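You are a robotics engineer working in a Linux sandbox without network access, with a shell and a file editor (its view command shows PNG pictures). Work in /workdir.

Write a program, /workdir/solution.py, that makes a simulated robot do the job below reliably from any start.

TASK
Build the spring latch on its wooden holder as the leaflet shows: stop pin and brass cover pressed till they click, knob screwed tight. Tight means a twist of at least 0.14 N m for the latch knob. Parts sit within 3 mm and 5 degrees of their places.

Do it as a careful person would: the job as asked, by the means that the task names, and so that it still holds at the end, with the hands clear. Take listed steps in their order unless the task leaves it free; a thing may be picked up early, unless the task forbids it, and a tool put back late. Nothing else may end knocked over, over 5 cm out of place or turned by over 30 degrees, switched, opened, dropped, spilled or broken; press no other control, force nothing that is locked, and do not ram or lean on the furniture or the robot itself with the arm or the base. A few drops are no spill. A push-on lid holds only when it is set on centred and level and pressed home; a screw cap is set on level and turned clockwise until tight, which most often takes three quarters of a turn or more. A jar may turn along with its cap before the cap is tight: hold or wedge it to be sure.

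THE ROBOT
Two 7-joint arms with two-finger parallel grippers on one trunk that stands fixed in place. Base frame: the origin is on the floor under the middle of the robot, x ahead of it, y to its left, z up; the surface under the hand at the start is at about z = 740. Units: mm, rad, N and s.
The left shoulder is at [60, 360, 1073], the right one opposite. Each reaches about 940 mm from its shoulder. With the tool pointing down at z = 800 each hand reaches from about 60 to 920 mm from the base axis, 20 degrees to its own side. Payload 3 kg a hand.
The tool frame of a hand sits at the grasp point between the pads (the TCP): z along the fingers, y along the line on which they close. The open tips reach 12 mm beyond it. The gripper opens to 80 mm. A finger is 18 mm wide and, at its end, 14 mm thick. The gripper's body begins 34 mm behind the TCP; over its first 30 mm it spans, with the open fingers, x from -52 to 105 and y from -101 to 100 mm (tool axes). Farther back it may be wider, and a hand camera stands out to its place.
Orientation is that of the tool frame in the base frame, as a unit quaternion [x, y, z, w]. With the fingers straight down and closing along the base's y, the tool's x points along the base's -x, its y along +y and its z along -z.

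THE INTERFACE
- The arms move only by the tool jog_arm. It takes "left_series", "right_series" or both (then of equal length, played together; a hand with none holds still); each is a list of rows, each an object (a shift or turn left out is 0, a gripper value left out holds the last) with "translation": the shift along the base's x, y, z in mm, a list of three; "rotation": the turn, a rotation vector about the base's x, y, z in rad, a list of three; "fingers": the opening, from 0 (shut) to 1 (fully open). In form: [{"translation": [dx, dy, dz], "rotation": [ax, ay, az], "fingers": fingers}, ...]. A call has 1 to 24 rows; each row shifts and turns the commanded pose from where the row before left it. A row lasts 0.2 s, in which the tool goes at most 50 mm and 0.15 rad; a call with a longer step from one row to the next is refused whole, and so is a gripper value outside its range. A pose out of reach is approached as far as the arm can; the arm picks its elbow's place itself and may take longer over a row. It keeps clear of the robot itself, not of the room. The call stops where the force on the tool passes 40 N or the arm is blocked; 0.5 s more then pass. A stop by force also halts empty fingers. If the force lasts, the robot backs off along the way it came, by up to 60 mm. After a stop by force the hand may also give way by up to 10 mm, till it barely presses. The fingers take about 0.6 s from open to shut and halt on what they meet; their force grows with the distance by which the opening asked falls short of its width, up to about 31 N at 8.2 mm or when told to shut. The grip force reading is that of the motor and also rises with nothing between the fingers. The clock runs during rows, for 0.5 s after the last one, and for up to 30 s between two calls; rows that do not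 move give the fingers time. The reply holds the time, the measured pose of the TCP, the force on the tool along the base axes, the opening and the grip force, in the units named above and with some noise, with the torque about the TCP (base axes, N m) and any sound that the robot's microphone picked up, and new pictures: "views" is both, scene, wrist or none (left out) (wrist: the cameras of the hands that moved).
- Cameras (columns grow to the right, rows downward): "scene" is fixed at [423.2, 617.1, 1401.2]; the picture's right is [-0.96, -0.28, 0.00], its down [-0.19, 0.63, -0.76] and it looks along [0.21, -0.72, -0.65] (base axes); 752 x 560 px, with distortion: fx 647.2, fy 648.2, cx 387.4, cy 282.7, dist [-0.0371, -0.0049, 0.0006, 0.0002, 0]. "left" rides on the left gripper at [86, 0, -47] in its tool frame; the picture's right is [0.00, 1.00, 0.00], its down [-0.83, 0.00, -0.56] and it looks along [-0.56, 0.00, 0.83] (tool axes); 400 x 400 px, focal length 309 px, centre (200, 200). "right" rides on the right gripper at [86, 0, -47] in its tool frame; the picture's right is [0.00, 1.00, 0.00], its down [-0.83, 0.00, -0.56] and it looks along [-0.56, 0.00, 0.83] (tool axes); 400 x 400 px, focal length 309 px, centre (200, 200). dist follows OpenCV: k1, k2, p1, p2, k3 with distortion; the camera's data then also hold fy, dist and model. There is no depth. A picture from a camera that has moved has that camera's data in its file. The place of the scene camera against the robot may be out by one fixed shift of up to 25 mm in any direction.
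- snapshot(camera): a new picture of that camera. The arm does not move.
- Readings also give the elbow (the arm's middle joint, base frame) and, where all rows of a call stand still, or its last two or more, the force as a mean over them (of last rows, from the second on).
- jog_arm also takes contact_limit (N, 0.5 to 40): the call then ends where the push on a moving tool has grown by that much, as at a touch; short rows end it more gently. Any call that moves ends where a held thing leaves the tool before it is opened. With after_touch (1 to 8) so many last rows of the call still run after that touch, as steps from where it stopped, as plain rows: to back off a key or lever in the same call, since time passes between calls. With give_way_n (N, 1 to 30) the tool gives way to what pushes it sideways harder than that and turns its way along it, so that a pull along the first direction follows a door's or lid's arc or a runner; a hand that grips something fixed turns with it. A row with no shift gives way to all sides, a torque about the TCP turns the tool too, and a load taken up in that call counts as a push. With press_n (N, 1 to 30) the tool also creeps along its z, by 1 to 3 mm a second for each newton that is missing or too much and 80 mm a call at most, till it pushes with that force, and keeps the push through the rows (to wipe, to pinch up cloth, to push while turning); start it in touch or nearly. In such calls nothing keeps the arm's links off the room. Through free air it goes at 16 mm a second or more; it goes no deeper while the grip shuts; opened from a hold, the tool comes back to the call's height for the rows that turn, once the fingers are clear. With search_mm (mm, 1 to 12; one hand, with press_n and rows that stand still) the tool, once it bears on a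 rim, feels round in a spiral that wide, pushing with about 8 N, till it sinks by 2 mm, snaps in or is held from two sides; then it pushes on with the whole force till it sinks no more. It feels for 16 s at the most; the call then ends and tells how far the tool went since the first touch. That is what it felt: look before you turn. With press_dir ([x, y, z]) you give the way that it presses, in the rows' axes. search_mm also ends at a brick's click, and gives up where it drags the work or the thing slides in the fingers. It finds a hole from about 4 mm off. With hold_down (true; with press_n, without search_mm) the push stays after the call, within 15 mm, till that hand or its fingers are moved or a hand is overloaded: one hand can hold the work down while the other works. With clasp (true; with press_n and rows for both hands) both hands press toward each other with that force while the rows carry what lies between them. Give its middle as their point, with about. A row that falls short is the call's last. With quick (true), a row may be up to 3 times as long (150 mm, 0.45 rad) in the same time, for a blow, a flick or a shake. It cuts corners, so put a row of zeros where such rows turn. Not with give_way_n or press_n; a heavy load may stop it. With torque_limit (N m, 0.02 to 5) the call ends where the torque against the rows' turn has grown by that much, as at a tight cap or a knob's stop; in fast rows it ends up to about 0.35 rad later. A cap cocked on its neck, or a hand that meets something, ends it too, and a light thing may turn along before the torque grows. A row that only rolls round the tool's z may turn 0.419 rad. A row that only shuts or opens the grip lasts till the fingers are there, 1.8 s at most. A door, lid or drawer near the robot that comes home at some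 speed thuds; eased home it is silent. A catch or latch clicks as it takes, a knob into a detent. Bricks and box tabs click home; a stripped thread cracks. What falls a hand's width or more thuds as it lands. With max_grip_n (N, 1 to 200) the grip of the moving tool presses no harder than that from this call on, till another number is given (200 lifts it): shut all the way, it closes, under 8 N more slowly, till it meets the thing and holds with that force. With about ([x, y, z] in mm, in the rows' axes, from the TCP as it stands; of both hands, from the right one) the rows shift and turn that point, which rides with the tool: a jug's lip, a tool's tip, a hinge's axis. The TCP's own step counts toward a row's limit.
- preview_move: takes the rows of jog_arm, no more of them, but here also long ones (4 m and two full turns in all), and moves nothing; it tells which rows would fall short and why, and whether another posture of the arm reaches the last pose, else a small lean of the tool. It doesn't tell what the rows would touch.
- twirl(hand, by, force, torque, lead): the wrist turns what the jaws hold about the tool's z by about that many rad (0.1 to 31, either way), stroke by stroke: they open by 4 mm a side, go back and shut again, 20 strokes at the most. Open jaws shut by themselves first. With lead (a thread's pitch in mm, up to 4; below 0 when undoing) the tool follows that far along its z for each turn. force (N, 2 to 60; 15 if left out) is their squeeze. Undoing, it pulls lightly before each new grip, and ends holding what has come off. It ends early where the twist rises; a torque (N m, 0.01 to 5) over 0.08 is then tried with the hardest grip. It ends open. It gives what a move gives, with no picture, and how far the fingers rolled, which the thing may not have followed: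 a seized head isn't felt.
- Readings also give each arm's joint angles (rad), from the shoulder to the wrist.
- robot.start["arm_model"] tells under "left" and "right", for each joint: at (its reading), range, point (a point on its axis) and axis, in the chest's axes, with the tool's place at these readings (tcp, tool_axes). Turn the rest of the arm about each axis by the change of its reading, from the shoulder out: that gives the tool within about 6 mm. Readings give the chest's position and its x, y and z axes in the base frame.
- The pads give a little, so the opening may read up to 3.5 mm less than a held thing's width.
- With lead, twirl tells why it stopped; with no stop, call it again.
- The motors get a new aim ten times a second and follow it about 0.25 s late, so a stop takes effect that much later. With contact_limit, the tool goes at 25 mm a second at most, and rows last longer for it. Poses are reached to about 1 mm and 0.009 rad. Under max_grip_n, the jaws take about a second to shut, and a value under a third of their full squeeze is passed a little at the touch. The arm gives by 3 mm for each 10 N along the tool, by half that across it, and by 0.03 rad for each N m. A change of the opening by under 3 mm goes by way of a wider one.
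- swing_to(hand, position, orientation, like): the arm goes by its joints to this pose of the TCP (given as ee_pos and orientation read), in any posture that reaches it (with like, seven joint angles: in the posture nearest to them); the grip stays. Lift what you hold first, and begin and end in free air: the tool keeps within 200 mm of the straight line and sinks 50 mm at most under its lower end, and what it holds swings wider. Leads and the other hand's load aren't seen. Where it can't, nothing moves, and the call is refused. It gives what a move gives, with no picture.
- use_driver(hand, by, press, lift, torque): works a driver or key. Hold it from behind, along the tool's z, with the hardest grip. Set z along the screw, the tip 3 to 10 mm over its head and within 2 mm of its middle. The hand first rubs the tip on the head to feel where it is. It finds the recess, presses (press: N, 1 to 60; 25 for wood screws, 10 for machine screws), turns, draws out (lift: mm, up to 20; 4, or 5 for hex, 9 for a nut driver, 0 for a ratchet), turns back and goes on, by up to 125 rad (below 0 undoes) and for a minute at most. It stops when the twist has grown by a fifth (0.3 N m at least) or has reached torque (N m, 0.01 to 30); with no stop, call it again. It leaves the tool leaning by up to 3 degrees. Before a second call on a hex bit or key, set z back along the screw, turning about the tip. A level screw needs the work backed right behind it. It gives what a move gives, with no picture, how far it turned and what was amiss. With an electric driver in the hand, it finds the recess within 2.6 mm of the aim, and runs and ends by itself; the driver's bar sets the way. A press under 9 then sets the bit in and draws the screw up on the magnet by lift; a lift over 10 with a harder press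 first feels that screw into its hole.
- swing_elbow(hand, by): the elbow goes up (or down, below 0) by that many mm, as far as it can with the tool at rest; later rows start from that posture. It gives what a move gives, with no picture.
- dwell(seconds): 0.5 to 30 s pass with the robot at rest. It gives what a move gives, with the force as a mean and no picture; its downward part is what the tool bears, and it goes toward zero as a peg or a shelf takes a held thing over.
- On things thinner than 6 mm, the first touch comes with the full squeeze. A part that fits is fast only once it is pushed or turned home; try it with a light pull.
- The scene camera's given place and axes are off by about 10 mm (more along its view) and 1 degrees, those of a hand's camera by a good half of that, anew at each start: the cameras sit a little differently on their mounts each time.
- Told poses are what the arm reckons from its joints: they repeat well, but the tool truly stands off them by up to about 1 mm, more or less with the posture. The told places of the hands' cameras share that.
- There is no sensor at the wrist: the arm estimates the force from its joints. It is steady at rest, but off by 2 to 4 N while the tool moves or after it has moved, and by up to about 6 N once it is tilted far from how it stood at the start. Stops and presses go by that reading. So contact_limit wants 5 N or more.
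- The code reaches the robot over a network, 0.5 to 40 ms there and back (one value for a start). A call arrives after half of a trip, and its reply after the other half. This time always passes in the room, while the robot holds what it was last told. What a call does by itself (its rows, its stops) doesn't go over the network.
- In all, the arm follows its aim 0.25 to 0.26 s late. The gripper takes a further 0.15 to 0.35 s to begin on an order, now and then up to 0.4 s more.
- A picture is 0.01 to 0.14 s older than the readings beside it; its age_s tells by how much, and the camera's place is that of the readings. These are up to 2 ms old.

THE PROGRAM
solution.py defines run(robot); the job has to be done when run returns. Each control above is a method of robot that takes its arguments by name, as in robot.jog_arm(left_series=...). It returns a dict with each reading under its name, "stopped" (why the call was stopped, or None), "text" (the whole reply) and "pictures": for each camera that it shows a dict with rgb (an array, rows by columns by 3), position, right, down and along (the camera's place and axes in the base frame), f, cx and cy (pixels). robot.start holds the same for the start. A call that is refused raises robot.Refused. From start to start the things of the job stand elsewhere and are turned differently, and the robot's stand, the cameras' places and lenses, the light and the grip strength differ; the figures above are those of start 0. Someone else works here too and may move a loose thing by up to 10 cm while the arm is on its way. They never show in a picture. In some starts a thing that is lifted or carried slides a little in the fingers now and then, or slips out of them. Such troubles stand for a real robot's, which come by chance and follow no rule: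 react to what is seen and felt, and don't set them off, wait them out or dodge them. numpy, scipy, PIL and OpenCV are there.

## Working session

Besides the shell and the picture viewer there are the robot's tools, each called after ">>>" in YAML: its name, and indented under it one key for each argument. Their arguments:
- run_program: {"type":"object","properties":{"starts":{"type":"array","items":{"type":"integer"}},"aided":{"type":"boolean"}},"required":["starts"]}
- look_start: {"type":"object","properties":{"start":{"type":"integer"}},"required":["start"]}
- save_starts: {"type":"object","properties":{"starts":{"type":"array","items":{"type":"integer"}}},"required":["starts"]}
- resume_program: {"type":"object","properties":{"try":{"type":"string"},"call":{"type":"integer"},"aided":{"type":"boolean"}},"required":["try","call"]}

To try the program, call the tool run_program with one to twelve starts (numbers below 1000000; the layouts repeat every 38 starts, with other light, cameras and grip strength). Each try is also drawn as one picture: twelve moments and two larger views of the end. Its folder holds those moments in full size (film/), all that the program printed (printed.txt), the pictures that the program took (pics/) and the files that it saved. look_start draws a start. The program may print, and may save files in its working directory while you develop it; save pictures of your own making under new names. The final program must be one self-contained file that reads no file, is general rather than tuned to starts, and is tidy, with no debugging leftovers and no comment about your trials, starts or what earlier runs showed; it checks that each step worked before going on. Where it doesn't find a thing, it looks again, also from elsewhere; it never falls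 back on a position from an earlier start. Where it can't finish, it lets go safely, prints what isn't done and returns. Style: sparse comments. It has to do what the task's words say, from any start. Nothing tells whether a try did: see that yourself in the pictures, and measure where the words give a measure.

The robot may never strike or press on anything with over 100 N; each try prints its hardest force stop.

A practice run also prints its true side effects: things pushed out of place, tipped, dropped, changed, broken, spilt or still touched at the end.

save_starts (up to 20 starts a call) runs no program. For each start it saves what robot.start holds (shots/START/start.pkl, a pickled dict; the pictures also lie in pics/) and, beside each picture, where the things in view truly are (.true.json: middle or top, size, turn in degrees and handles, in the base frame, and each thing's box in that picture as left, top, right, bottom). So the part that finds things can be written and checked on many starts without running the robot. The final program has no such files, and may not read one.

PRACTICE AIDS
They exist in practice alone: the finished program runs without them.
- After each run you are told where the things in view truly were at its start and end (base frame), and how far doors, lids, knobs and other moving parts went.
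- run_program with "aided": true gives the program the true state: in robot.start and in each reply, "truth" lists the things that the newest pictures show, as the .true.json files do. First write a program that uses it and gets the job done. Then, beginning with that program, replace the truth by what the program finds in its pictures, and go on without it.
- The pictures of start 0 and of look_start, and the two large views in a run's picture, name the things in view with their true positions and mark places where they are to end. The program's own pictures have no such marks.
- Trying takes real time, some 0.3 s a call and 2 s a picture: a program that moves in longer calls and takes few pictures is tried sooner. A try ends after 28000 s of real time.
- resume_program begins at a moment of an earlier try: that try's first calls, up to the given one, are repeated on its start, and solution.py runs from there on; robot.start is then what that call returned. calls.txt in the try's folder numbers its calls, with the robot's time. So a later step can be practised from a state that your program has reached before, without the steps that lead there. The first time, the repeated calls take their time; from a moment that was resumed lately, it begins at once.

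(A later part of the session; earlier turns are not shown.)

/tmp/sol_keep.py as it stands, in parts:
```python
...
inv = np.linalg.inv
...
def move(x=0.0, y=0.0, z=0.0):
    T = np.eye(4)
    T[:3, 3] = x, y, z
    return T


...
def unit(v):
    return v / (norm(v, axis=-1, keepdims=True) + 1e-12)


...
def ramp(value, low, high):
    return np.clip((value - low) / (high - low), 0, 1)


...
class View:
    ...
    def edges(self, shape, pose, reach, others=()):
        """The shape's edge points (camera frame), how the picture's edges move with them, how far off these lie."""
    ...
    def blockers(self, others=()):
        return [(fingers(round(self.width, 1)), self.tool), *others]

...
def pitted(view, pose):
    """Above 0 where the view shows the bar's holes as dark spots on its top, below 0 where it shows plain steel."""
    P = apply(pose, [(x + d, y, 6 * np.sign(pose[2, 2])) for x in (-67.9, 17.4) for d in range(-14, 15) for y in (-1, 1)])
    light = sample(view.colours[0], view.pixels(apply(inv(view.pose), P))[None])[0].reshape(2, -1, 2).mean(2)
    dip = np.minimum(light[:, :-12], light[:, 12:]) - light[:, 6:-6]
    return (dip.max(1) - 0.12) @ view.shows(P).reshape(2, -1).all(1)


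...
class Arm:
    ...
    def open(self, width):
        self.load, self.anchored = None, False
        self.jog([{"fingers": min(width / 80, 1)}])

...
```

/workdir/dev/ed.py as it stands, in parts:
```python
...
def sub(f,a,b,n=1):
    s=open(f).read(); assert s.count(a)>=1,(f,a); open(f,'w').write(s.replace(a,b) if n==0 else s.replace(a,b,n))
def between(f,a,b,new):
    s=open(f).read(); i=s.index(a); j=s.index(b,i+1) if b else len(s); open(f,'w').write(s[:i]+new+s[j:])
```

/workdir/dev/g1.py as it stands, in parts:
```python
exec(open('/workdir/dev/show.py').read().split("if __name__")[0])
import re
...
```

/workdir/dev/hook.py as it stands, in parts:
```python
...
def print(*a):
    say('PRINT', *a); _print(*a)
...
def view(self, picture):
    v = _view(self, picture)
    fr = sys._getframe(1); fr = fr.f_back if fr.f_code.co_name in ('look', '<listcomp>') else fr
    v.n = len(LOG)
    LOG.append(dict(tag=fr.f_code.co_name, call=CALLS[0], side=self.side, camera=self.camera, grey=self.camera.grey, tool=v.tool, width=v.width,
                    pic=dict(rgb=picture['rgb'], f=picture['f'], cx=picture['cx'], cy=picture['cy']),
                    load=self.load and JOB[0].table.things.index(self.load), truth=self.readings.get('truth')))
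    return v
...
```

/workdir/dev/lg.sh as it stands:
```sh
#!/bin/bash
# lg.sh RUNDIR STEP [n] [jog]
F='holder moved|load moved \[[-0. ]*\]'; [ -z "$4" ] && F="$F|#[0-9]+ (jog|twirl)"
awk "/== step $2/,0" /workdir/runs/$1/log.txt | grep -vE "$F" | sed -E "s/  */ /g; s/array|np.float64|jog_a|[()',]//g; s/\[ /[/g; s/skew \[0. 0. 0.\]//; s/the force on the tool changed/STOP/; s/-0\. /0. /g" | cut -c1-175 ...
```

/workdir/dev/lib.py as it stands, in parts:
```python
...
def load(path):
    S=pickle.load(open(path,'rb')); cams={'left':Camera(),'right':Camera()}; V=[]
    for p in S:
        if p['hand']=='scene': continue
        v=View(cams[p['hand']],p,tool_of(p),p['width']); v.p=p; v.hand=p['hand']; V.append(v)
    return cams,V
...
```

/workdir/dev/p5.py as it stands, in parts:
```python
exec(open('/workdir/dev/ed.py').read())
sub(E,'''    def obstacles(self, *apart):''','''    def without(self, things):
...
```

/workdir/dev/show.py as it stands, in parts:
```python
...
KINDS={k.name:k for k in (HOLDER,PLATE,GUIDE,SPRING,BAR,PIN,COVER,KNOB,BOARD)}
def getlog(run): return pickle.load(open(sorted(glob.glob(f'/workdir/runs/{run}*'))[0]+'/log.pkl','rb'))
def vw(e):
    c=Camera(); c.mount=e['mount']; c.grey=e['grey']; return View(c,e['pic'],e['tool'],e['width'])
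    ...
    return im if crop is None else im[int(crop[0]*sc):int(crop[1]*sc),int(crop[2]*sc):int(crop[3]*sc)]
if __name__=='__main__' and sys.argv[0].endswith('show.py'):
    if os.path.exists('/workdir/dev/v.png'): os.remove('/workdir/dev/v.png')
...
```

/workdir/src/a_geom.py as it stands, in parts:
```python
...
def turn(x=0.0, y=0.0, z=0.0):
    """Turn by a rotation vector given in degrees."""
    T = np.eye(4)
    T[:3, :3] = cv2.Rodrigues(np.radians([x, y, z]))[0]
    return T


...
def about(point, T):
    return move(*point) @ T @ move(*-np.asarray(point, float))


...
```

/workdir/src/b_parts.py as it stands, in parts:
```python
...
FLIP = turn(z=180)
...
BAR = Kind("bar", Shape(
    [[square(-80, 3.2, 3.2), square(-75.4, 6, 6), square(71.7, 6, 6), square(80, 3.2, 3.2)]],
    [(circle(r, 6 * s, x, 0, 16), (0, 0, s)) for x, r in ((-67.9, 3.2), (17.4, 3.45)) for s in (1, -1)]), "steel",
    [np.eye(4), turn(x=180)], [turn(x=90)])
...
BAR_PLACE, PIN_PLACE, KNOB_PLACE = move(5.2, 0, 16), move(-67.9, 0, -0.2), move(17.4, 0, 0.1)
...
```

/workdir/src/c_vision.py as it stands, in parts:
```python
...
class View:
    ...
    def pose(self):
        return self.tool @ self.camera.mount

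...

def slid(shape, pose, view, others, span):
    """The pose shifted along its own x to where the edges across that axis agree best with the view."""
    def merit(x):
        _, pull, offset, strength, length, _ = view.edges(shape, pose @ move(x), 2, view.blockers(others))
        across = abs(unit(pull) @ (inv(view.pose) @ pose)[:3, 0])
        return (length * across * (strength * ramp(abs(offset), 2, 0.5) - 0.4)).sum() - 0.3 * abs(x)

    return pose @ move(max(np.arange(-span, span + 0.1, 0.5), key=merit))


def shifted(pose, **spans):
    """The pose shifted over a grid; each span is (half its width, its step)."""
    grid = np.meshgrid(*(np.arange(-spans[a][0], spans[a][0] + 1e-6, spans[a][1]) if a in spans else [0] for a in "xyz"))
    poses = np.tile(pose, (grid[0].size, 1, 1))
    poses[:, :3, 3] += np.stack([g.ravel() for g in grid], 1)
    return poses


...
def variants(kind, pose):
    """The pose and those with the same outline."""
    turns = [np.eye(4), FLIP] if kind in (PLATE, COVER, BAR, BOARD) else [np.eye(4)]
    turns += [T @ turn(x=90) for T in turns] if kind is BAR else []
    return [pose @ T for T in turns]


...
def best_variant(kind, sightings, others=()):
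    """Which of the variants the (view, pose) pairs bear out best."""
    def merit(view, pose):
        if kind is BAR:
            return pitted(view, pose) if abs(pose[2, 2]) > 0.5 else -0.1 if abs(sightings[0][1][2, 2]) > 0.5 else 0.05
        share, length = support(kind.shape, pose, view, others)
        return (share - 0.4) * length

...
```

View /workdir/dev/v.png

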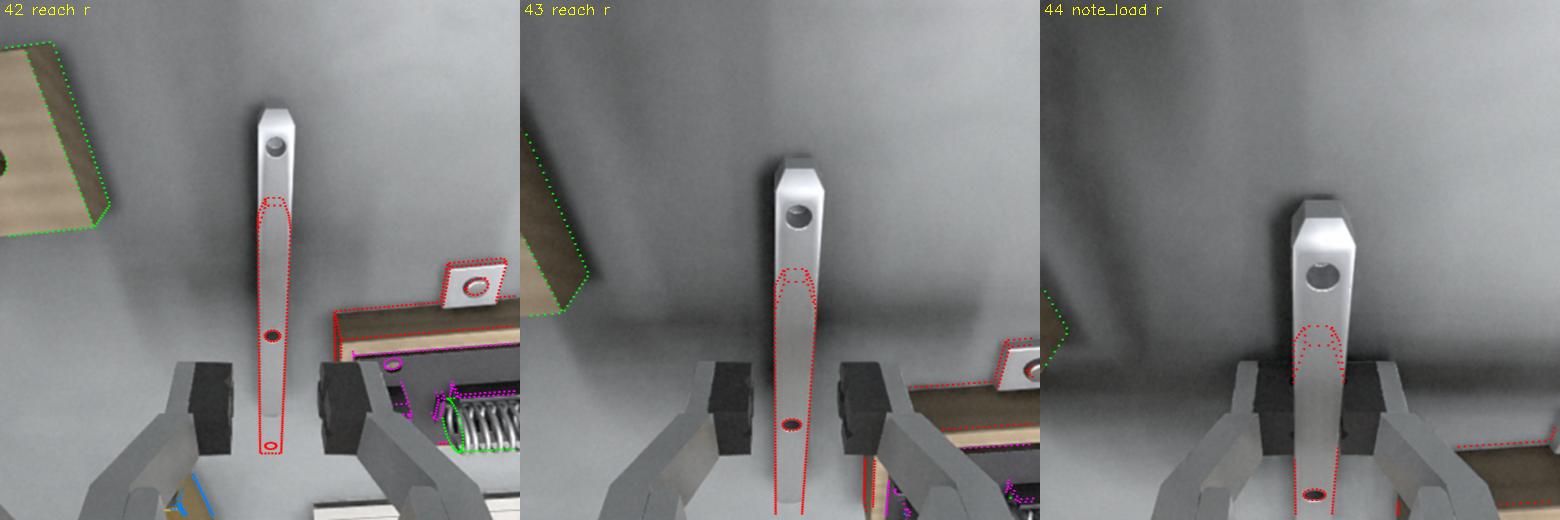

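```bash
cd /workdir; cat > dev/bv.py <<'E'
exec(open('/workdir/dev/show.py').read().split("if __name__")[0])
np.set_printoptions(precision=2,suppress=True,linewidth=200)
import re
D=[]
for d in sorted(glob.glob('/workdir/runs/0[34]*_start*')):
    if not os.path.exists(d+'/log.pkl'): continue
    txt=open(d+'/log.txt').read()
    if '== step 7' not in txt: continue
    L=pickle.load(open(d+'/log.pkl','rb'))['log']
    idx=[i for i,e in enumerate(L) if e['tag']=='note_load' and i+1<len(L) and L[i+1].get('load') is not None and L[i+1]['things'][L[i+1]['load']][0]=='bar' and L[i+1]['tag']=='hover']
    if not idx: continue
    i=idx[-1]
    if L[i-1]['tag']!='reach': continue
    p=[t for t in L[i]['things'] if t[0]=='bar'][0][1]
    oth=[t for t in L[i]['things'] if t[0]!='bar' and t[2]]
    D.append((d[-12:],[L[k] for k in (i-2,i-1,i)],p,oth))
L=getlog('047_start35')['log']; p=[t for t in L[44]['things'] if t[0]=='bar'][0][1]@move(34.8)@FLIP
D.append(('35bad',[L[k] for k in (42,43,44)],p,[t for t in L[44]['things'] if t[0]!='bar' and t[2]]))
pickle.dump(D,open('/workdir/dev/bars.pkl','wb')); print(len(D))
E
python dev/bv.py; cat > dev/bv2.py <<'E'
exec(open('/workdir/dev/show.py').read().split("if __name__")[0])
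np.set_printoptions(precision=2,suppress=True,linewidth=200)
D=pickle.load(open('/workdir/dev/bars.pkl','rb'))
def across(shape,pose,view,others):
    _, pull, offset, strength, length, _ = view.edges(shape, pose, 2, view.blockers(others))
    a = abs(unit(pull) @ (inv(view.pose) @ pose)[:3, 0])
    return (length * a * (strength * ramp(abs(offset), 2, 0.5) - 0.4)).sum()
for name,E,p,oth in D:
    others=[(KINDS[n].screen,q) for n,q,s,pl in oth]
    v=vw(E[0]); out=[]
    for T in (np.eye(4),FLIP,move(34.8)@FLIP,move(34.8),move(-34.8)):
        q=p@T; out.append((pitted(v,q),across(BAR.shape,q,v,others)))
    o=np.array(out); print(name,o[:,0],o[:,1].round(0))
E
python dev/bv2.py
```

```text
19
/043_start22 [ 2.19 -0.23  1.35 -0.25 -0.12] [ 27.  -5. -40. -40. -12.]
/043_start24 [ 2.61 -0.31  1.35 -0.21 -0.24] [ 18. -12. -39. -33. -16.]
/043_start26 [ 1.97 -0.19  1.48 -0.23 -0.25] [ 26.  -4. -38. -34. -20.]
/043_start27 [ 2.61  0.18  1.57 -0.24 -0.12] [ 34.   5. -44. -36. -15.]
/043_start28 [ 2.38 -0.1   1.43 -0.25 -0.12] [ 30.  -8. -47. -40. -16.]
s/043_start6 [ 2.03 -0.26  1.08 -0.2   0.76] [ 37.   7. -40. -37. -17.]
s/043_start7 [ 2.01 -0.3   1.02 -0.19 -0.23] [ 33.  -2. -41. -38. -20.]
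s/043_start8 [ 2.41 -0.18  1.49 -0.25 -0.23] [ 37.  -8. -35. -33. -18.]
s/046_start2 [ 1.77 -0.21  1.07 -0.18 -0.11] [ 30.   2. -42. -34. -17.]
/047_start23 [ 2.21 -0.2   1.06 -0.24 -0.24] [ 32.  -6. -22. -21. -20.]
/047_start26 [ 1.85 -0.19  1.31 -0.21 -0.25] [ 24. -11. -34. -33. -20.]
/047_start29 [ 2.33 -0.27  1.25 -0.19 -0.2 ] [ 26.   2. -37. -37. -19.]
/047_start30 [ 2.17 -0.19  0.98 -0.17 -0.12] [ 35.   2. -46. -37. -13.]
/047_start32 [ 2.48 -0.11  1.36 -0.25 -0.12] [ 43.  -3. -42. -41. -13.]
/047_start33 [ 2.11 -0.3   1.1  -0.26 -0.13] [ 23. -14. -45. -37. -18.]
/047_start34 [ 2.66 -0.2   1.47 -0.23 -0.13] [ 34.   1. -43. -38. -14.]
/047_start36 [ 1.91 -0.14  1.24 -0.23 -0.12] [ 28.  -6. -45. -39. -18.]
/047_start37 [ 1.89 -0.31  1.02 -0.23 -0.24] [ 31.  -6. -41. -34. -19.]
35bad [ 1.91 -0.13  1.06 -0.23 -0.09] [ 14. -16.  -4. -35. -26.]
```

```bash
cd /workdir; cat dev/ed.py; cp -r src src_047; python - <<'E'
exec(open('dev/ed.py').read())
between(C,'def slid(','def shifted(','''def crosswise(shape, pose, view, others):
    """How well the view agrees with the edges that run across the shape's x: below 0 where they are missing."""
    _, pull, offset, strength, length, _ = view.edges(shape, pose, 2, view.blockers(others))
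    across = abs(unit(pull) @ (inv(view.pose) @ pose)[:3, 0])
    return (length * across * (strength * ramp(abs(offset), 2, 0.5) - 0.4)).sum()


def slid(shape, pose, view, others, span):
    """The pose shifted along its own x to where it agrees best with the view."""
    return pose @ move(max(np.arange(-span, span + 0.1, 0.5), key=lambda x: crosswise(shape, pose @ move(x), view, others) - 0.3 * abs(x)))


''')
sub(C,'''    """The pose and those with the same outline."""''','''    """The pose and those that are easily taken for it: with the same outline, or with the bar's knob hole in the same spot."""''')
sub(C,'''    turns += [T @ turn(x=90) for T in turns] if kind is BAR else []''','''    turns += [turn(x=90), FLIP @ turn(x=90), about(KNOB_PLACE[:3, 3], FLIP)] if kind is BAR else []''')
sub(C,'''        if kind is BAR:
            return pitted(view, pose) if abs(pose[2, 2]) > 0.5 else -0.1 if abs(sightings[0][1][2, 2]) > 0.5 else 0.05
''','''        if kind is BAR and abs(pose[2, 2]) > 0.5:
            return pitted(view, pose) + min(0, crosswise(kind.shape, pose, view, others) + 15) / 50
        if kind is BAR:
            return -0.1 if abs(sightings[0][1][2, 2]) > 0.5 else 0.05
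''')
E
grep -n "def about" -A6 src/a_geom.py; sed -n '/^def crosswise/,/^def shifted/p' src/c_vision.py
cat > dev/bv3.py <<'E'
exec(open('/workdir/dev/show.py').read().split("if __name__")[0])
np.set_printoptions(precision=2,suppress=True,linewidth=200)
D=pickle.load(open('/workdir/dev/bars.pkl','rb'))
for name,E,p,oth in D:
    others=[(KINDS[n].screen,q) for n,q,s,pl in oth]
    V=[vw(e) for e in E[:2]]
    print(name,[[int(best_variant(BAR,[(v,p@T) for v in V[:k]],others)) for k in (1,2)] for T in (np.eye(4),FLIP,move(34.8)@FLIP,turn(x=90))])
E
python dev/bv3.py; cat dev/t3.py | head -40
```

```text
B,C,D,E,F,G=['/workdir/src/'+x for x in 'b_parts.py c_vision.py d_arm.py e_plan.py f_job.py g_job.py'.split()]
W='/workdir/dev/watch.py'; HK='/workdir/dev/hook.py'
def sub(f,a,b,n=1):
    s=open(f).read(); assert s.count(a)>=1,(f,a); open(f,'w').write(s.replace(a,b) if n==0 else s.replace(a,b,n))
def between(f,a,b,new):
    s=open(f).read(); i=s.index(a); j=s.index(b,i+1) if b else len(s); open(f,'w').write(s[:i]+new+s[j:])
36:def about(point, T):
37-    return move(*point) @ T @ move(*-np.asarray(point, float))
38-
39-
40-def apply(T, P):
41-    return np.asarray(P, float) @ T[:3, :3].T + T[:3, 3]
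42-
def crosswise(shape, pose, view, others):
    """How well the view agrees with the edges that run across the shape's x: below 0 where they are missing."""
    _, pull, offset, strength, length, _ = view.edges(shape, pose, 2, view.blockers(others))
    across = abs(unit(pull) @ (inv(view.pose) @ pose)[:3, 0])
    return (length * across * (strength * ramp(abs(offset), 2, 0.5) - 0.4)).sum()


def slid(shape, pose, view, others, span):
    """The pose shifted along its own x to where it agrees best with the view."""
    return pose @ move(max(np.arange(-span, span + 0.1, 0.5), key=lambda x: crosswise(shape, pose @ move(x), view, others) - 0.3 * abs(x)))


def shifted(pose, **spans):
/043_start22 [[0, 0], [1, 1], [4, 4], [2, 2]]
/043_start24 [[0, 0], [1, 1], [4, 4], [2, 2]]
/043_start26 [[0, 0], [1, 1], [4, 4], [2, 2]]
/043_start27 [[0, 0], [1, 1], [4, 4], [2, 2]]
/043_start28 [[0, 0], [1, 1], [4, 4], [2, 2]]
s/043_start6 [[0, 0], [1, 1], [4, 4], [2, 2]]
s/043_start7 [[0, 0], [1, 1], [4, 4], [2, 2]]
s/043_start8 [[0, 0], [1, 1], [4, 4], [2, 2]]
s/046_start2 [[0, 0], [1, 1], [4, 4], [2, 2]]
/047_start23 [[0, 0], [1, 1], [4, 4], [2, 2]]
/047_start26 [[0, 0], [1, 1], [4, 4], [2, 2]]
/047_start29 [[0, 0], [1, 1], [4, 4], [2, 2]]
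/047_start30 [[0, 0], [1, 1], [4, 4], [2, 2]]
/047_start32 [[0, 0], [1, 1], [4, 4], [2, 2]]
/047_start33 [[0, 0], [1, 1], [4, 4], [2, 2]]
/047_start34 [[0, 0], [1, 1], [4, 4], [2, 2]]
/047_start36 [[0, 0], [1, 1], [4, 4], [2, 2]]
/047_start37 [[0, 0], [1, 1], [4, 4], [2, 2]]
35bad [[0, 0], [1, 1], [4, 4], [2, 2]]
exec(open('/workdir/dev/lib.py').read())
ok=lambda P:(P[:,0]>340)&(P[:,0]<930)&(abs(P[:,1])<430)
for s in eval(sys.argv[1]):
    cams,V=survey(s); T=truth_of(V); t0=time.time()
    hs=look_for(HOLDER,V,ok); H=hs[0][1]
    for h in cams:
        vs=[v for v in V if v.hand==h]; ss=[v for v in vs if v.shows(apply(H,HOLDER.shape.corners)).mean()>.5]
        Hh=calibrate(cams[h],vs,ss,H)
    print(s,'holder',[round(x[0],2) for x in hs[:2]],Hh[:3,3],round(yaw_of(Hh),1),round(time.time()-t0,1))
    for n,k in KIND.items():
        t0=time.time(); f=look_for(k,V,ok); o=[]
        for sure,P in f[:4]:
            c=apply(P,k.shape.centre); tt=min(T,key=lambda t:norm(c[:2]-t['centre'][:2])); d=norm(c[:2]-tt['centre'][:2])
            if tt['name']==n and d<8: o.append(f"*{sure:.2f} d{d:.1f}"+('' if k.alike(P,true_pose(tt),6) else ' WRONGTURN'))
            else: o.append(f"{sure:.2f} {tt['name'][-7:] if d<40 else c[:2].round().astype(int)}")
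        print('   ',k.name,o,round(time.time()-t0,1))
```

```bash
cd /workdir; cat dev/drop.py; cat src/d_arm.py
```

```text
_hover0 = Job.hover; DROPPED = set(); RNG = []
def _hover(self, arm, base, place, heights):
    t = arm.load
    if not RNG: RNG.append(np.random.default_rng(int(abs(self.kit[4].centre[0]) * 10 + self.readings['clock'] * 10)))
    if id(t) not in DROPPED and t.kind.name in WHICH and base.kind is not BOARD and not any(a.anchored for a in self.arms):
        DROPPED.add(id(t)); r = RNG[0]
        spot = apply(self.holder.pose, (r.uniform(-80, 80), r.uniform(-55, 55), 0))
        d = unit((spot - arm.pose[:3, 3]) * (1, 1, 0))
        tool = base.pose @ place @ inv(arm.in_hand); tool[:2, 3] = (spot - 20 * d)[:2]
        tool = about(tool[:3, 3], turn(z=r.uniform(-25, 25))) @ tool
        self.go(arm, self.table.raised(move(z=-50) @ tool, t, arm.in_hand))
        say('  NOTE drop', t.kind.name, apply(inv(self.holder.pose), spot)[:2].round())
        rows = [{'translation': (25 * d).tolist()} for _ in range(3)]; rows[0]['fingers'] = min(1, (arm.width + 14) / 80)
        arm.jog(rows); arm.jog([STILL] * 2); arm.jog([{'fingers': 0}]); arm.jog([STILL] * 2)
    return _hover0(self, arm, base, place, heights)
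Job.hover = _hover
_steady0 = Job.steady
def _steady(self, arm, bar, plate):
    left = self.arms[0]
    if id(left.load) not in DROPPED and 'stop pin' in WHICH: self.hover(left, bar, inv(bar.pose) @ left.pose @ left.in_hand, (30,))
    return _steady0(self, arm, bar, plate)
Job.steady = _steady
WHICH = ('plate', 'guide', 'spring', 'bar', 'stop pin', 'cover', 'knob')


# ---------------------------------------------------------------- moving

STILL = {"translation": [0, 0, 0]}


class Setback(Exception):
    """A step went wrong in a way that a new look and another try may mend."""


class Stuck(Exception):
    """The job can't be finished."""


def lean_of(T):
    """The turn (degrees) that takes straight down onto the tool's z."""
    return unit(np.cross((0, 0, -1), T[:3, 2])) * np.degrees(np.arccos(np.clip(-T[2, 2], -1, 1)))


def rows_between(poses):
    return [{"translation": (b[:3, 3] - a[:3, 3]).tolist(), "rotation": np.radians(rotvec(b @ inv(a))).tolist()}
            for a, b in zip(poses, poses[1:])]


def steps(a, b, n):
    shift, rotation = b[:3, 3] - a[:3, 3], rotvec(b @ inv(a))
    return [move(*shift * k / n) @ about(a[:3, 3], turn(*rotation * k / n)) @ a for k in range(n + 1)]


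def divide(poses, mm, degrees):
    """The same way in steps that are no longer than this."""
    way = [poses[0]]
    for a, b in zip(poses, poses[1:]):
        length = max(norm(b[:3, 3] - a[:3, 3]) / mm, norm(rotvec(b @ inv(a))) / degrees)
        way += steps(a, b, max(1, int(np.ceil(length))))[1:]
    return way


class Arm:
    def __init__(self, robot, side, readings):
        self.robot, self.side, self.readings = robot, side, readings
        self.sign = 1 if side == "left" else -1
        self.shoulder = np.add(robot.start["chest position"], robot.start["arm_model"][side]["point"][0])
        self.camera = Camera()
        self.load = self.in_hand = self.as_seen = self.as_gripped = self.grip_width = self.taken_at = None
        self.anchored, self.heard = False, ""

    @property
    def pose(self):
        T = move(*self.readings[self.side + "_ee_pos"])
        T[:3, :3] = Rotation.from_quat(self.readings[self.side + "_orientation"]).as_matrix()
        return T

    @property
    def width(self):
        return self.readings[self.side + "_width"]

    @property
    def force(self):
        return np.array(self.readings[self.side + "_force"])

    @property
    def clicked(self):
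        return max(map(self.heard.rfind, ("snap", "click"))) > self.heard.rfind("pop")

    def wrist(self, T):
        """For tool poses: about where the wrist's middle is, and the last joint's angle in degrees."""
        z = T[..., :3, 2]
        inward = unit((self.shoulder - T[..., :3, 3]) * (1, 1, 0))
        inward = unit(inward - z * (inward * z).sum(-1, keepdims=True))
        across = np.cross(z, inward)
        offset = unit(inward + 0.8 * across * across[..., 2:])
        angle = -self.sign * np.degrees(np.arctan2((np.cross(offset, T[..., :3, 0]) * z).sum(-1), (offset * T[..., :3, 0]).sum(-1)))
        return T[..., :3, 3] - 207 * z + 88 * offset, wrap(angle + 45) - 45

    def strain(self, T):
        """How awkward tool poses are for this arm; infinite where they are out of reach."""
        wrist, angle = self.wrist(T)
        span = norm(wrist - self.shoulder, axis=-1)
        lean = np.degrees(np.arccos(np.clip(-T[..., 2, 2], -1, 1)))
        cost = lean / 15 + abs(angle + 20) / 300 + 1.5 * ramp(span, 680, 714) + span / 1000 + ramp(abs(angle + 45), 135, 160)
        return np.where((span < 714) & (abs(angle + 45) < 160) & (lean < 54), cost, np.inf)

    def heading(self, T, angle):
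        """The tool's yaw, with as many full turns as suit that angle of the last joint."""
        yaw = yaw_of(turn(*-lean_of(T)) @ T @ DOWN)
        near = np.degrees(np.arctan2(*(T[:3, 3] - self.shoulder)[1::-1])) + self.sign * angle
        return near + wrap(yaw - near)

    def sweep(self, a, b):
        """Poses from a to b that turn the wrist the way round that its last joint allows."""
        ends = np.array([np.r_[T[:3, 3], lean_of(T), self.heading(T, self.wrist(T)[1])] for T in (a, b)])
        change = ends[1] - ends[0]
        n = 1 + int(max(norm(change[:3]) / 130, norm(change[3:6]) / 25, abs(change[6]) / 40))
        return [move(*s[:3]) @ turn(*s[3:6]) @ turn(z=s[6]) @ DOWN for s in np.linspace(*ends, n + 1)]

    def reaches(self, poses):
        poses = [self.pose] + list(poses)
        keep = np.unique(np.linspace(0, len(poses) - 1, 25).round().astype(int))
        try:
            reply = self.robot.preview_move(**{self.side + "_series": rows_between([poses[k] for k in keep])})
        except self.robot.Refused:
            return False
        return "fall short" not in reply["text"]

    def note(self, reply):
        self.readings.update(reply)
        self.heard += str(reply.get("heard") or "")
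        if self.load and (self.width < self.grip_width - 3 or "left the tool" in str(reply["stopped"])):
            lost, pose = self.load, self.pose @ self.in_hand
            lost.pose, lost.sure = move(z=TABLE - lowest(lost.shape, pose)) @ pose, False
            self.load = None
            self.jog([STILL])
            self.open(self.grip_width + 6)
            raise Setback(f"the {lost.kind.name} slipped out of the fingers")
        return reply

    def jog(self, rows, **options):
        for k in range(0, len(rows), 24):
            reply = self.note(self.robot.jog_arm(**{self.side + "_series": rows[k:k + 24]}, **options))
            if reply["stopped"]:
                break
        return reply

    def follow(self, poses, speed=45):
        """Goes through free air, speed mm a row at most."""
        speed = min(speed, 30) if self.load else speed
        way = divide([self.pose, *poses], speed, 8)
        for _ in range(2):
            stop = self.jog(rows_between(way))["stopped"]
            if stop and "left the tool" not in stop:
                raise Setback(f"the {self.side} arm was stopped on its way")
            apart = [norm(T[:3, 3] - self.pose[:3, 3]) for T in way]
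            if apart[-1] < 4:
                break
            way = divide([self.pose, *way[np.argmin(apart):]], speed, 8)

    def unwind(self):
        """The upper arm creeps round as the hand moves about, which shortens the reach; this sets it back."""
        position, orientation = (self.readings[self.side + name] for name in ("_ee_pos", "_orientation"))
        with suppress(self.robot.Refused):
            self.note(self.robot.swing_to(hand=self.side, position=position, orientation=orientation,
                                          like=self.robot.start[self.side + "_joint angles"]))

    def settle(self, target, within=0.25):
        for _ in range(5):
            if norm(self.pose[:2, 3] - target[:2, 3]) < within and norm(rotvec(target @ inv(self.pose))) < 0.5:
                break
            self.follow([target])

    def feel(self, target, speed=3, limit=7):
        """Goes slowly to the target; tells whether it met something on the way."""
        return bool(self.jog(rows_between(divide([self.pose, target], speed, 2)), contact_limit=limit)["stopped"])

    def press(self, force, rows=4, **options):
        return self.jog([STILL] * rows, press_n=force, press_dir=[0, 0, -1], **options)

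    def press_on(self, force):
        """Presses till it clicks or sinks no more."""
        height = np.inf
        while not self.clicked and self.pose[2, 3] < height - 0.6:
            height = self.pose[2, 3]
            self.press(force, 5)

    def roll(self, degrees, **options):
        n = int(abs(degrees) / 8) + 1
        self.jog([{"rotation": [0, 0, np.radians(degrees) / n]}] * n + [STILL] * 2, **options)

    def rise(self, height, speed=20):
        self.follow([move(z=height) @ self.pose], speed)

    def open(self, width):
        self.load, self.anchored = None, False
        self.jog([{"fingers": min(width / 80, 1)}])

    def shut(self, force=60):
        self.jog([{"fingers": 0}], max_grip_n=force)
        self.jog([STILL])

    def view(self, picture):
        tool = np.eye(4)
        tool[:3, :3] = Rotation.from_matrix(np.array([picture[k] for k in ("right", "down", "along")]).T).as_matrix()
        tool = tool @ inv(MOUNT)
        tool[:3, 3] = self.pose[:3, 3]
        return View(self.camera, picture, tool, self.width)

    def look(self):
        return self.view(self.jog([STILL], views="wrist")["pictures"][self.side])
```

```bash
cd /workdir; cat src/e_plan.py; cat dev/build.py
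```

```text
# ---------------------------------------------------------------- planning

Plan = namedtuple("Plan", "cost arm take opening skew leave grip width")


class Thing:
    def __init__(self, kind, pose=None):
        self.kind, self.shape, self.pose = kind, kind.shape, pose
        self.sure, self.known, self.placed, self.missed_at = pose is not None, False, False, np.zeros(3)

    @property
    def centre(self):
        return apply(self.pose, self.shape.centre)


def gap(a, pose_a, b, pose_b, enough=15.0):
    """About how far apart two shapes are, up to enough."""
    least = enough
    if norm(apply(pose_a, a.centre) - apply(pose_b, b.centre)) < a.radius + b.radius + enough:
        for one, other, T in ((a, b, inv(pose_b) @ pose_a), (b, a, inv(pose_a) @ pose_b)):
            P = apply(T, one.probes)
            P = P[((P > other.corners.min(0) - enough) & (P < other.corners.max(0) + enough)).all(1)]
            least = min(least, other.distance(P).min()) if len(P) else least
    return least


class Table:
    """What is known of the things on the table, and the ways among them."""

    def __init__(self):
        self.things, self.walls, self.bounds = [], [], None

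    def loose(self, *apart):
        return [t for t in self.things if t not in apart and t.pose is not None and not t.placed and t.kind is not BOARD]

    def floor(self, P):
        """The height of what a thing at each of these points would lie on."""
        z = np.full(len(P), TABLE)
        for thing in self.things:
            if thing.sure and (thing.kind is BOARD or thing.placed and thing.kind in (HOLDER, PLATE)):
                x, y, top = thing.shape.solids[0].max((0, 1))
                local = apply(inv(thing.pose), P)[:, :2]
                z[(abs(local) < (x, y)).all(1)] = thing.pose[2, 3] + top
                if thing.kind is BOARD:
                    z[norm(local - SOCKET[:2, 3], axis=1) < 3] = thing.pose[2, 3] + SOCKET[2, 3]
        return z

    def without(self, things):
        table = copy.copy(self)
        table.things = [t for t in self.things if t not in things]
        return table

    def obstacles(self, *apart):
        return [(t.shape, t.pose) for t in self.things if t not in apart and t.pose is not None] + self.walls

    def room(self, arm, tool, width, thing=None, keep_out=()):
        """How much the hand and wrist have to spare at this pose."""
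        wrist = arm.wrist(tool)[0]
        least = wrist[2] - TABLE - 70
        for shape, pose in self.obstacles(thing) + list(keep_out):
            if least > -1:
                least = min(least, gap(hand(width), tool, shape, pose), shape.distance(apply(inv(pose), [wrist]))[0] - 65)
        return least

    def raised(self, tool, load=None, in_hand=None):
        """The pose straight above from which the hand and its load pass over everything."""
        low = min(lowest(hand(80), tool), lowest(load.shape, tool @ in_hand) if load else np.inf)
        top = max([TABLE + 44] + [apply(t.pose, t.shape.corners)[:, 2].max() for t in self.things
                                  if t is not load and t.pose is not None])
        return move(z=max(0, top + 10 - low)) @ tool

    def route(self, arm, start, end, load=None, in_hand=None):
        """Poses up from start, over the things and down to end; None if the leaflet is in every way."""
        a, b = self.raised(start, load, in_hand), self.raised(end, load, in_hand)
        for pull in (0, 60, 140):
            c, d = (move(*unit((arm.shoulder - T[:3, 3]) * (1, 1, 0)) * pull) @ T for T in (a, b))
            poses = [self.raised(T, load, in_hand) for T in [a] * bool(pull) + arm.sweep(c, d) + [b] * bool(pull)]
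            between = divide(poses, 40, 12)[1:-1]
            if all(gap(shape, T @ offset, *wall) > 4 for T in between for wall in self.walls
                   for shape, offset in [(hand(50), np.eye(4))] + ([(load.shape, in_hand)] if load else [])):
                return poses + [end]
        return None

    def spots(self, thing, rests, keep_out):
        """Free poses for the thing on the table, those with room round them and near the middle first."""
        obstacles = self.obstacles(thing) + keep_out
        low, high = self.bounds
        P = np.array([(x, y, TABLE + 3) for x in np.arange(low[0], high[0], 10) for y in np.arange(low[1], high[1], 10)])
        room = np.min([shape.distance(apply(inv(pose), P)) for shape, pose in obstacles]
                      + [(P[:, :2] - low).min(1), (high - P[:, :2]).min(1)], 0)
        cost = norm(P[:, :2] - MIDDLE, axis=1) / 200 + norm(P - thing.centre, axis=1) / 600 - np.minimum(room - thing.shape.radius, 45) / 20
        places = []
        for _ in range(6):
            places.append(P[cost.argmin(), :2])
            cost[norm(P[:, :2] - places[-1], axis=1) < 70] = np.inf
        for rest, place in itertools.product(rests, places):
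            for yaw in thing.kind.yaws(rest, 30):
                pose = move(*place, TABLE) @ turn(z=yaw) @ rest
                corners = apply(pose, thing.shape.corners)[:, :2]
                if (corners > low).all() and (corners < high).all() and all(gap(thing.shape, pose, *o) > 10 for o in obstacles):
                    yield pose


class Holds:
    """The grips with which the arms can hold a thing at one pose and along a way of offsets from it.

    The hand leans by so many degrees at most; with 0 it is also centred. The shut fingers keep margin mm from
    all else. With skew, they come askew.
    """

    def __init__(self, table, arms, thing, pose, way=(), lean=90, only=None, keep_out=(), margin=-1, skew=False):
        self.table, self.arms, self.thing, self.pose, self.keep_out = table, arms, thing, pose, keep_out
        self.grips, self.way, self.margin, self.known = thing.kind.grips + thing.kind.pinches * skew, (np.eye(4), *way), margin, {}
        self.skews = np.array(SKEWS if skew else SKEWS[:1])
        grips = np.array([grip for _, grip, _ in self.grips])
        tools = pose @ np.array(thing.kind.twins) @ grips[:, None]
        bad = (abs(tools[..., 2, 1]) > (0.5 if thing.kind.askew(pose) else 0.1)) | (-tools[..., 2, 2] < np.cos(np.radians(lean + 3)))
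        bad |= (not lean) & (abs(grips[:, None, 0, 3]) > 0.01)
        bad = np.repeat(bad, len(self.skews), 1)
        self.tools = (tools[:, :, None] @ self.skews).reshape(len(grips), -1, 4, 4)
        bad |= np.array([lowest(hand(width + 8), tools) for (_, _, width), tools in zip(self.grips, self.tools)]) < TABLE + 0.6
        self.cost = np.full((len(arms), *bad.shape), np.inf)
        if self.open_way(skew):
            extra = np.resize([norm(rotvec(T) * (2, 1, 1)) / 10 for T in self.skews], bad.shape)
            for arm, cost in zip(arms, self.cost):
                if only in (None, arm):
                    cost[~bad] = np.max([arm.strain(offset @ self.tools[~bad]) for offset in self.way], 0) + extra[~bad]

    def open_way(self, skew):
        """Whether nothing is in the way of the thing itself."""
        thing, pose = self.thing, self.pose
        if pose is not thing.pose:
            return all(gap(thing.shape, offset @ pose, t.shape, t.pose) > 3 for offset in self.way for t in self.table.loose(thing))
        return skew or thing.placed or all(gap(thing.shape, move(z=z) @ pose, *other) > -2.5
                                           for z in (12, 20, 28) for other in self.table.obstacles(thing))

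    def room(self, arm, tool, width):
        return min(self.table.room(arm, offset @ tool, width, self.thing, self.keep_out) for offset in self.way)

    def openings(self, tool, width):
        if len(self.skews) == 1:
            return width + 12, width + 6
        return [opening for opening in np.arange(width + 12, 80, 6) if lowest(hand(opening), tool) > TABLE + 0.6
                and gap(hand(opening), tool, self.thing.shape, self.pose) > 2][:1]

    def stands(self, a, g):
        """(cost, tool, opening, skew) for that arm and grip, the best first."""
        if (a, g) not in self.known:
            arm, cost, width, found = self.arms[a], self.cost[a, g], self.grips[g][2], []
            for k in np.argsort(cost)[:np.isfinite(cost).sum()]:
                if len(found) > 2 and cost[k] > found[0][0] + 0.5:
                    break
                tool = self.tools[g, k]
                shut = self.room(arm, tool, width)
                for narrow, opening in enumerate(self.openings(tool, width) if shut > self.margin else ()):
                    room = self.room(arm, tool, opening)
                    if room > (0.4 if narrow else 2.5):
                        found.append((cost[k] + 0.5 * narrow + ramp(room, 4, 0) + ramp(shut, 4, -1), tool, opening,
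                                      self.skews[k % len(self.skews)]))
                        break
                found.sort(key=lambda f: f[0])
            self.known[a, g] = found[:3]
        return self.known[a, g]

    def plans(self, goal, slack=0.7):
        """Ways to take the thing here and leave it at the goal's pose, the best first."""
        bound = self.cost.min(2) + goal.cost.min(2) + [cost for cost, _, _ in self.grips]
        found = []
        for k in np.argsort(bound, axis=None)[:np.isfinite(bound).sum()]:
            a, g = np.unravel_index(k, bound.shape)
            if found and bound[a, g] > found[0].cost + slack:
                break
            cost, grip, width = self.grips[g]
            if self.stands(a, g):
                found += [Plan(cost + here[0] + there[0], self.arms[a], *here[1:], there[1], grip, width)
                          for here, there in itertools.product(self.stands(a, g), goal.stands(a, g))]
                found.sort(key=lambda plan: plan.cost)
        return found

    @property
    def possible(self):
        return any(self.stands(a, g) for a, g in np.argwhere(np.isfinite(self.cost.min(2))))
# usage: build.py final | [last=N] [resume=RUN:step]
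import sys,glob,pickle,base64
src=''.join(open(f).read() for f in sorted(glob.glob('/workdir/src/*.py')))
a=dict(x.split('=') for x in sys.argv[1:] if '=' in x)
if 'final' not in sys.argv:
    R='None'
    if 'resume' in a:
        run,n=a['resume'].split(':'); d=sorted(glob.glob(f'/workdir/runs/{run}*'))[0]
        st=pickle.load(open(d+'/log.pkl','rb'))['states'][int(n)]
        R=f"__import__('pickle').loads(__import__('base64').b64decode({base64.b64encode(pickle.dumps(st))!r}))"
        print('try',d.split('/')[-1],'call',st['call'])
    src+=f"\nRESUME={R}\nLAST={a.get('last',99)}\nWATCH={open('/workdir/dev/watch.py').read()!r}\n"
    if 'extra' in a: src+=open(a['extra']).read()
    src+=open('/workdir/dev/hook.py').read()
compile(src,'solution.py','exec')
open('/workdir/solution.py','w').write(src)
```

```bash
cd /workdir; sed -i "s/^WHICH = .*/WHICH = ('stop pin', 'cover', 'knob')/" dev/drop.py; python dev/build.py extra=dev/drop.py
```

```text
(no output)
```

>>> run_program:
  starts: [35]

```text
start 35: the program ran to its end; ended at 652 s after 369 calls; force stops 0; side effects: sb cover on the floor; picture: runs/048_start35/film.png
truly, at the start (base frame, mm): latch plate middle [698.0, 279.0, 749.0], turned 92.0 degrees; nylon guide middle [495.0, 160.0, 753.0], turned 96.0 degrees; nylon guide middle [793.0, -83.0, 753.0], turned -77.0 degrees; coil spring middle [796.0, 184.0, 751.0], turned -123.0 degrees; latch bar middle [646.0, -57.0, 746.0], turned -6.0 degrees; brass cover middle [830.0, -141.0, 754.0], turned 3.0 degrees; latch knob middle [682.0, 124.0, 760.0], turned -82.0 degrees; stop pin middle [508.0, -227.0, 750.0], turned 82.0 degrees; rubber buffer middle [640.0, 399.0, 769.0], turned -90.0 degrees; axle washer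 middle [690.0, 399.0, 770.0], turned -90.0 degrees; nylon wheel middle [548.0, 400.0, 749.0], turned -90.0 degrees; brass bush middle [740.0, 399.0, 773.0], turned -90.0 degrees; rubber buffer middle [640.0, 451.0, 769.0], turned -90.0 degrees; axle washer middle [690.0, 451.0, 770.0], turned -90.0 degrees; knob board middle [570.0, -165.0, 749.0], turned -90.0 degrees; axle board middle [715.0, 425.0, 756.0], turned -90.0 degrees
truly, at the end (base frame, mm): latch plate middle [705.0, 31.0, 769.0], turned -90.0 degrees; nylon guide middle [705.0, 73.0, 776.0], turned 90.0 degrees; nylon guide middle [705.0, -11.0, 776.0], turned -90.0 degrees; coil spring middle [705.0, 40.0, 776.0], turned 90.0 degrees; latch bar middle [705.0, 27.0, 776.0], turned -91.0 degrees; brass cover middle [214.0, -180.0, 14.0], turned 3.0 degrees; latch knob middle [682.0, 124.0, 760.0], turned -82.0 degrees; stop pin middle [706.0, 94.0, 785.0], turned -10.0 degrees; nylon wheel middle [548.0, 400.0, 749.0], turned -90.0 degrees; nylon wheel middle [540.0, 495.0, 749.0], turned -90.0 degrees; rubber buffer middle [640.0, 399.0, 769.0], turned -90.0 degrees; rubber buffer middle [640.0, 451.0, 769.0], turned -90.0 degrees; knob board middle [570.0, -165.0, 749.0], turned -90.0 degrees; axle washer middle [690.0, 399.0, 770.0], turned -90.0 degrees; axle washer middle [690.0, 451.0, 770.0], turned -90.0 degrees; axle board middle [715.0, 425.0, 756.0], turned -90.0 degrees
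Stopped: the cover wasn't found. Not done: cover, knob.
```

```bash
cd /workdir; dev/lg.sh 048_start35 5 60 j| cut -c1-200; tail -n +1 runs/048_start35/calls.txt | sed -n '262,300p' | cut -c1-160
```

```text
== step 5 at call 125 clock 227.5 [-0.1 0.9 0.6] [0. -0.5 0. ]
 plan bar [645.8 -56.5 746. ] tilt 0 4.5 right lean [0. 0.] [0.1 0. ] yaw 174 90 open 17.8  at [60.  0.  7.5] to [704.2 -34.8 781.3]
 #134  r {contac: 7} [93.1 1.5 15.2] F [-0.6 0.4 3. ] w 17.3 
 #135  r {max_gr: 60} [93.1 1.5 14.9] F [-0.5 0. 3.8] w 11.9 
 take bar True moved [0.6 -0.1 -0.1 0. ] rates [0.84 0.82]
 hover leave [194.2 -0.4 43.7]
 #147  r {contac: 15} [172.1 -0.6 44.3] F [-0.7 -0.4 0.2] w 11.9 
 #148  r {contac: 15} [163.8 -0.1 43.9] F [-0.9 -0.2 2.3] w 11.9 
 #149  r {contac: 15} [130. -0.8 42.8] F [1.5 -0.8 3.6] w 11.9 
 #150  r {contac: 15} [94.5 0.2 43.5] F [1.5 -0.7 6.1] w 11.9 
 #151  r {contac: 15} [64.8 -0.3 43.7] F [2.4 0.6 6.4] w 11.9 
 VERIFY v43 bar [-0.5 0.2 0.8 -0.4 0. -0.3] sup 0.96 333
 cpu 1
== step 6 at call 155 clock 271.2 [-0.6 -0.5 0.6] [0.5 0.9 0. ]
 plan stop pin [508.4 -227. 750. ] tilt 0 2.6 left lean [0. -0.] [0.1 0. ] yaw -75 -90 open 25.5  at [0.  0.  20.5] to [704.9 94.8 794.9]
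 #163  l {contac: 7} [258.2 -197.2 21.3] F [-0.9 -0.5 1.1] w 25.2 
 #164  l {max_gr: 60} [258.2 -197.3 21.2] F [-0.8 -0.2 1. ] w 12.6 
 take stop pin True moved [0. -0.7 0. 0.7] rates [0.97 0.98]
 NOTE drop stop pin [61. 33.]
 SETBACK #176 the stop pin slipped out of the fingers
== step 6 at call 178 clock 303.6 [0.4 1.4 0.6] [0.3 -0.5 -0.3]
 stock stop pin:[744 -73 747]
 inspect stop pin True [744.3 -72.6 746.9] tilt 90 v50 tip 0 res [0.97 744 -73 747]
 plan stop pin [744.3 -72.6 746.9] tilt 90 None
 plan stop pin [744.3 -72.6 746.9] tilt 90 None
 plan stop pin [744.3 -72.6 746.9] tilt 90 None
 plan stop pin [744.3 -72.6 746.9] tilt 90 None
 plan stop pin [744.3 -72.6 746.9] tilt 90 2.3 right lean [0. -0.] [0. -0.] yaw 100 0 open 25.5  at [-7.5 0.  13. ] to [564.3 -3.9 754.4]
 #196  r {contac: 7} [99.2 38.4 13.8] F [-0.8 -0.3 1.1] w 25.6 
 #197  r {max_gr: 60} [99.2 38.4 13.8] F [-0.9 -0.5 1.1] w 12.6 
 take stop pin True moved [0. 0.1 0.1 0. ] rates [0.98 0.96]
 #204  r {contac: 6} [34. -139.6 13.7] F [-0.1 0.3 0.4] w 12.6 
 shift stop pin True [561.3 -3.9 746.9]
 stock stop pin:[561 -2 747]
 inspect stop pin True [561.3 -1.9 746.9] tilt 90 v57 tip 0 res [0.98 561 -2 747]
 plan stop pin [561.3 -1.9 746.9] tilt 90 None
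 plan stop pin [561.3 -1.9 746.9] tilt 90 11.2 right lean [-0.5 47. ] [21.4 -37.3] yaw 1 30 open 25.5  at [-9.4 0.  17. ] to [562.  -170.1 775. ]
 #225  r {contac: 7} [32.2 -137. 15.3] F [-1.3 0.2 3.1] w 25.6 
 #226  r {max_gr: 60} [31.8 -136.7 15.3] F [-1.2 0.7 3. ] w 12.6 
 take stop pin True moved [0. 0. 0. 0.] rates [0.96 0.95]
 #233  r {contac: 6} [198.1 -141.8 36. ] F [-0.7 0.5 -1.3] w 12.6 STOP
 shift stop pin True [570.2 -165.4 768. ]
 stock stop pin:[572 -164 768]
 inspect stop pin True [571.4 -164.6 768. ] tilt 0 v64 tip 0 res [0.99 571 -165 768]
 plan stop pin [571.4 -164.6 768. ] tilt 0 2.6 left lean [0. 0.] [0.1 0. ] yaw -71 -90 open 25.5  at [0.  0.  20.5] to [704.8 94.3 794.8]
 #251  l {contac: 7} [194.6 -134. 39.2] F [-0.6 -0.7 0.2] w 25.9 
 #252  l {max_gr: 60} [194.8 -134.1 38.4] F [-0.1 -0.3 0.5] w 12.6 
 take stop pin True moved [0.4 -0.4 0. 1. ] rates [0.98 0.99]
 #265  r {contac: 7} [65.1 -1.1 40.6] F [-0.6 0.6 0. ] w 17.6 
 #266  r {max_gr: 60} [65.2 -1.1 40.7] F [-0.6 0.8 0.3] w 11.9 
 hover leave [-64.3 0.1 54.1]
 #278  l {contac: 7} [-63.8 0.5 58.7] F [-0.8 -0.1 2.4] w 12.6 STOP
 #279  l {press_: 11} [-63.8 0.6 57.3] F [0. -2.4 10. ] w 12.6 
 #280  l {press_: 11} [-63.7 0.8 56.1] F [-0.5 -2.3 9.7] w 12.6 
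 #281  l {press_: 11} [-63.8 0.8 55.9] F [-0.5 -2.4 10.3] w 12.2 
 #282  l {press_: 17} [-63.8 1. 52.6] F [-0.9 -5.4 16.1] w 12.6 {heard: snap} 
 #283  l {press_: 8} [-63.9 0.9 53. ] F [-1.5 -2.8 6.8] w 12.6 
 cpu 11
== step 7 at call 288 clock 460.9 [-0.3 1. 0.9] [0.9 1. -0.6]
 plan cover [830.4 -140.4 754. ] tilt 0 4.1 right lean [0. 0.] [0.1 0. ] yaw -177 90 open 49.5  at [-18. 0. 20.] to [704.3 49.7 781.6]
262 432.9 s jog_arm
263 433.6 s jog_arm
264 434.3 s jog_arm
265 435.8 s jog_arm
266 436.9 s jog_arm
267 437.7 s jog_arm
268 438.8 s jog_arm
269 439.5 s jog_arm
270 440.5 s jog_arm
271 441.2 s jog_arm
272 442.1 s jog_arm
273 442.8 s jog_arm
274 443.5 s jog_arm
275 444.2 s jog_arm
276 444.9 s jog_arm
277 445.7 s jog_arm
278 447.1 s jog_arm
279 448.6 s jog_arm
280 450.2 s jog_arm
281 451.7 s jog_arm
282 453.2 s jog_arm
283 454.5 s jog_arm
284 456.5 s jog_arm
285 457.6 s jog_arm
286 458.4 s jog_arm
287 459.8 s jog_arm
288 460.9 s jog_arm
289 464.4 s jog_arm
290 464.4 s preview_move
291 467.7 s jog_arm
292 469.0 s jog_arm
293 469.8 s jog_arm
294 470.9 s jog_arm
295 471.7 s jog_arm
296 474.1 s jog_arm
297 475.2 s jog_arm
298 475.9 s jog_arm
299 476.6 s jog_arm
300 477.8 s jog_arm
```

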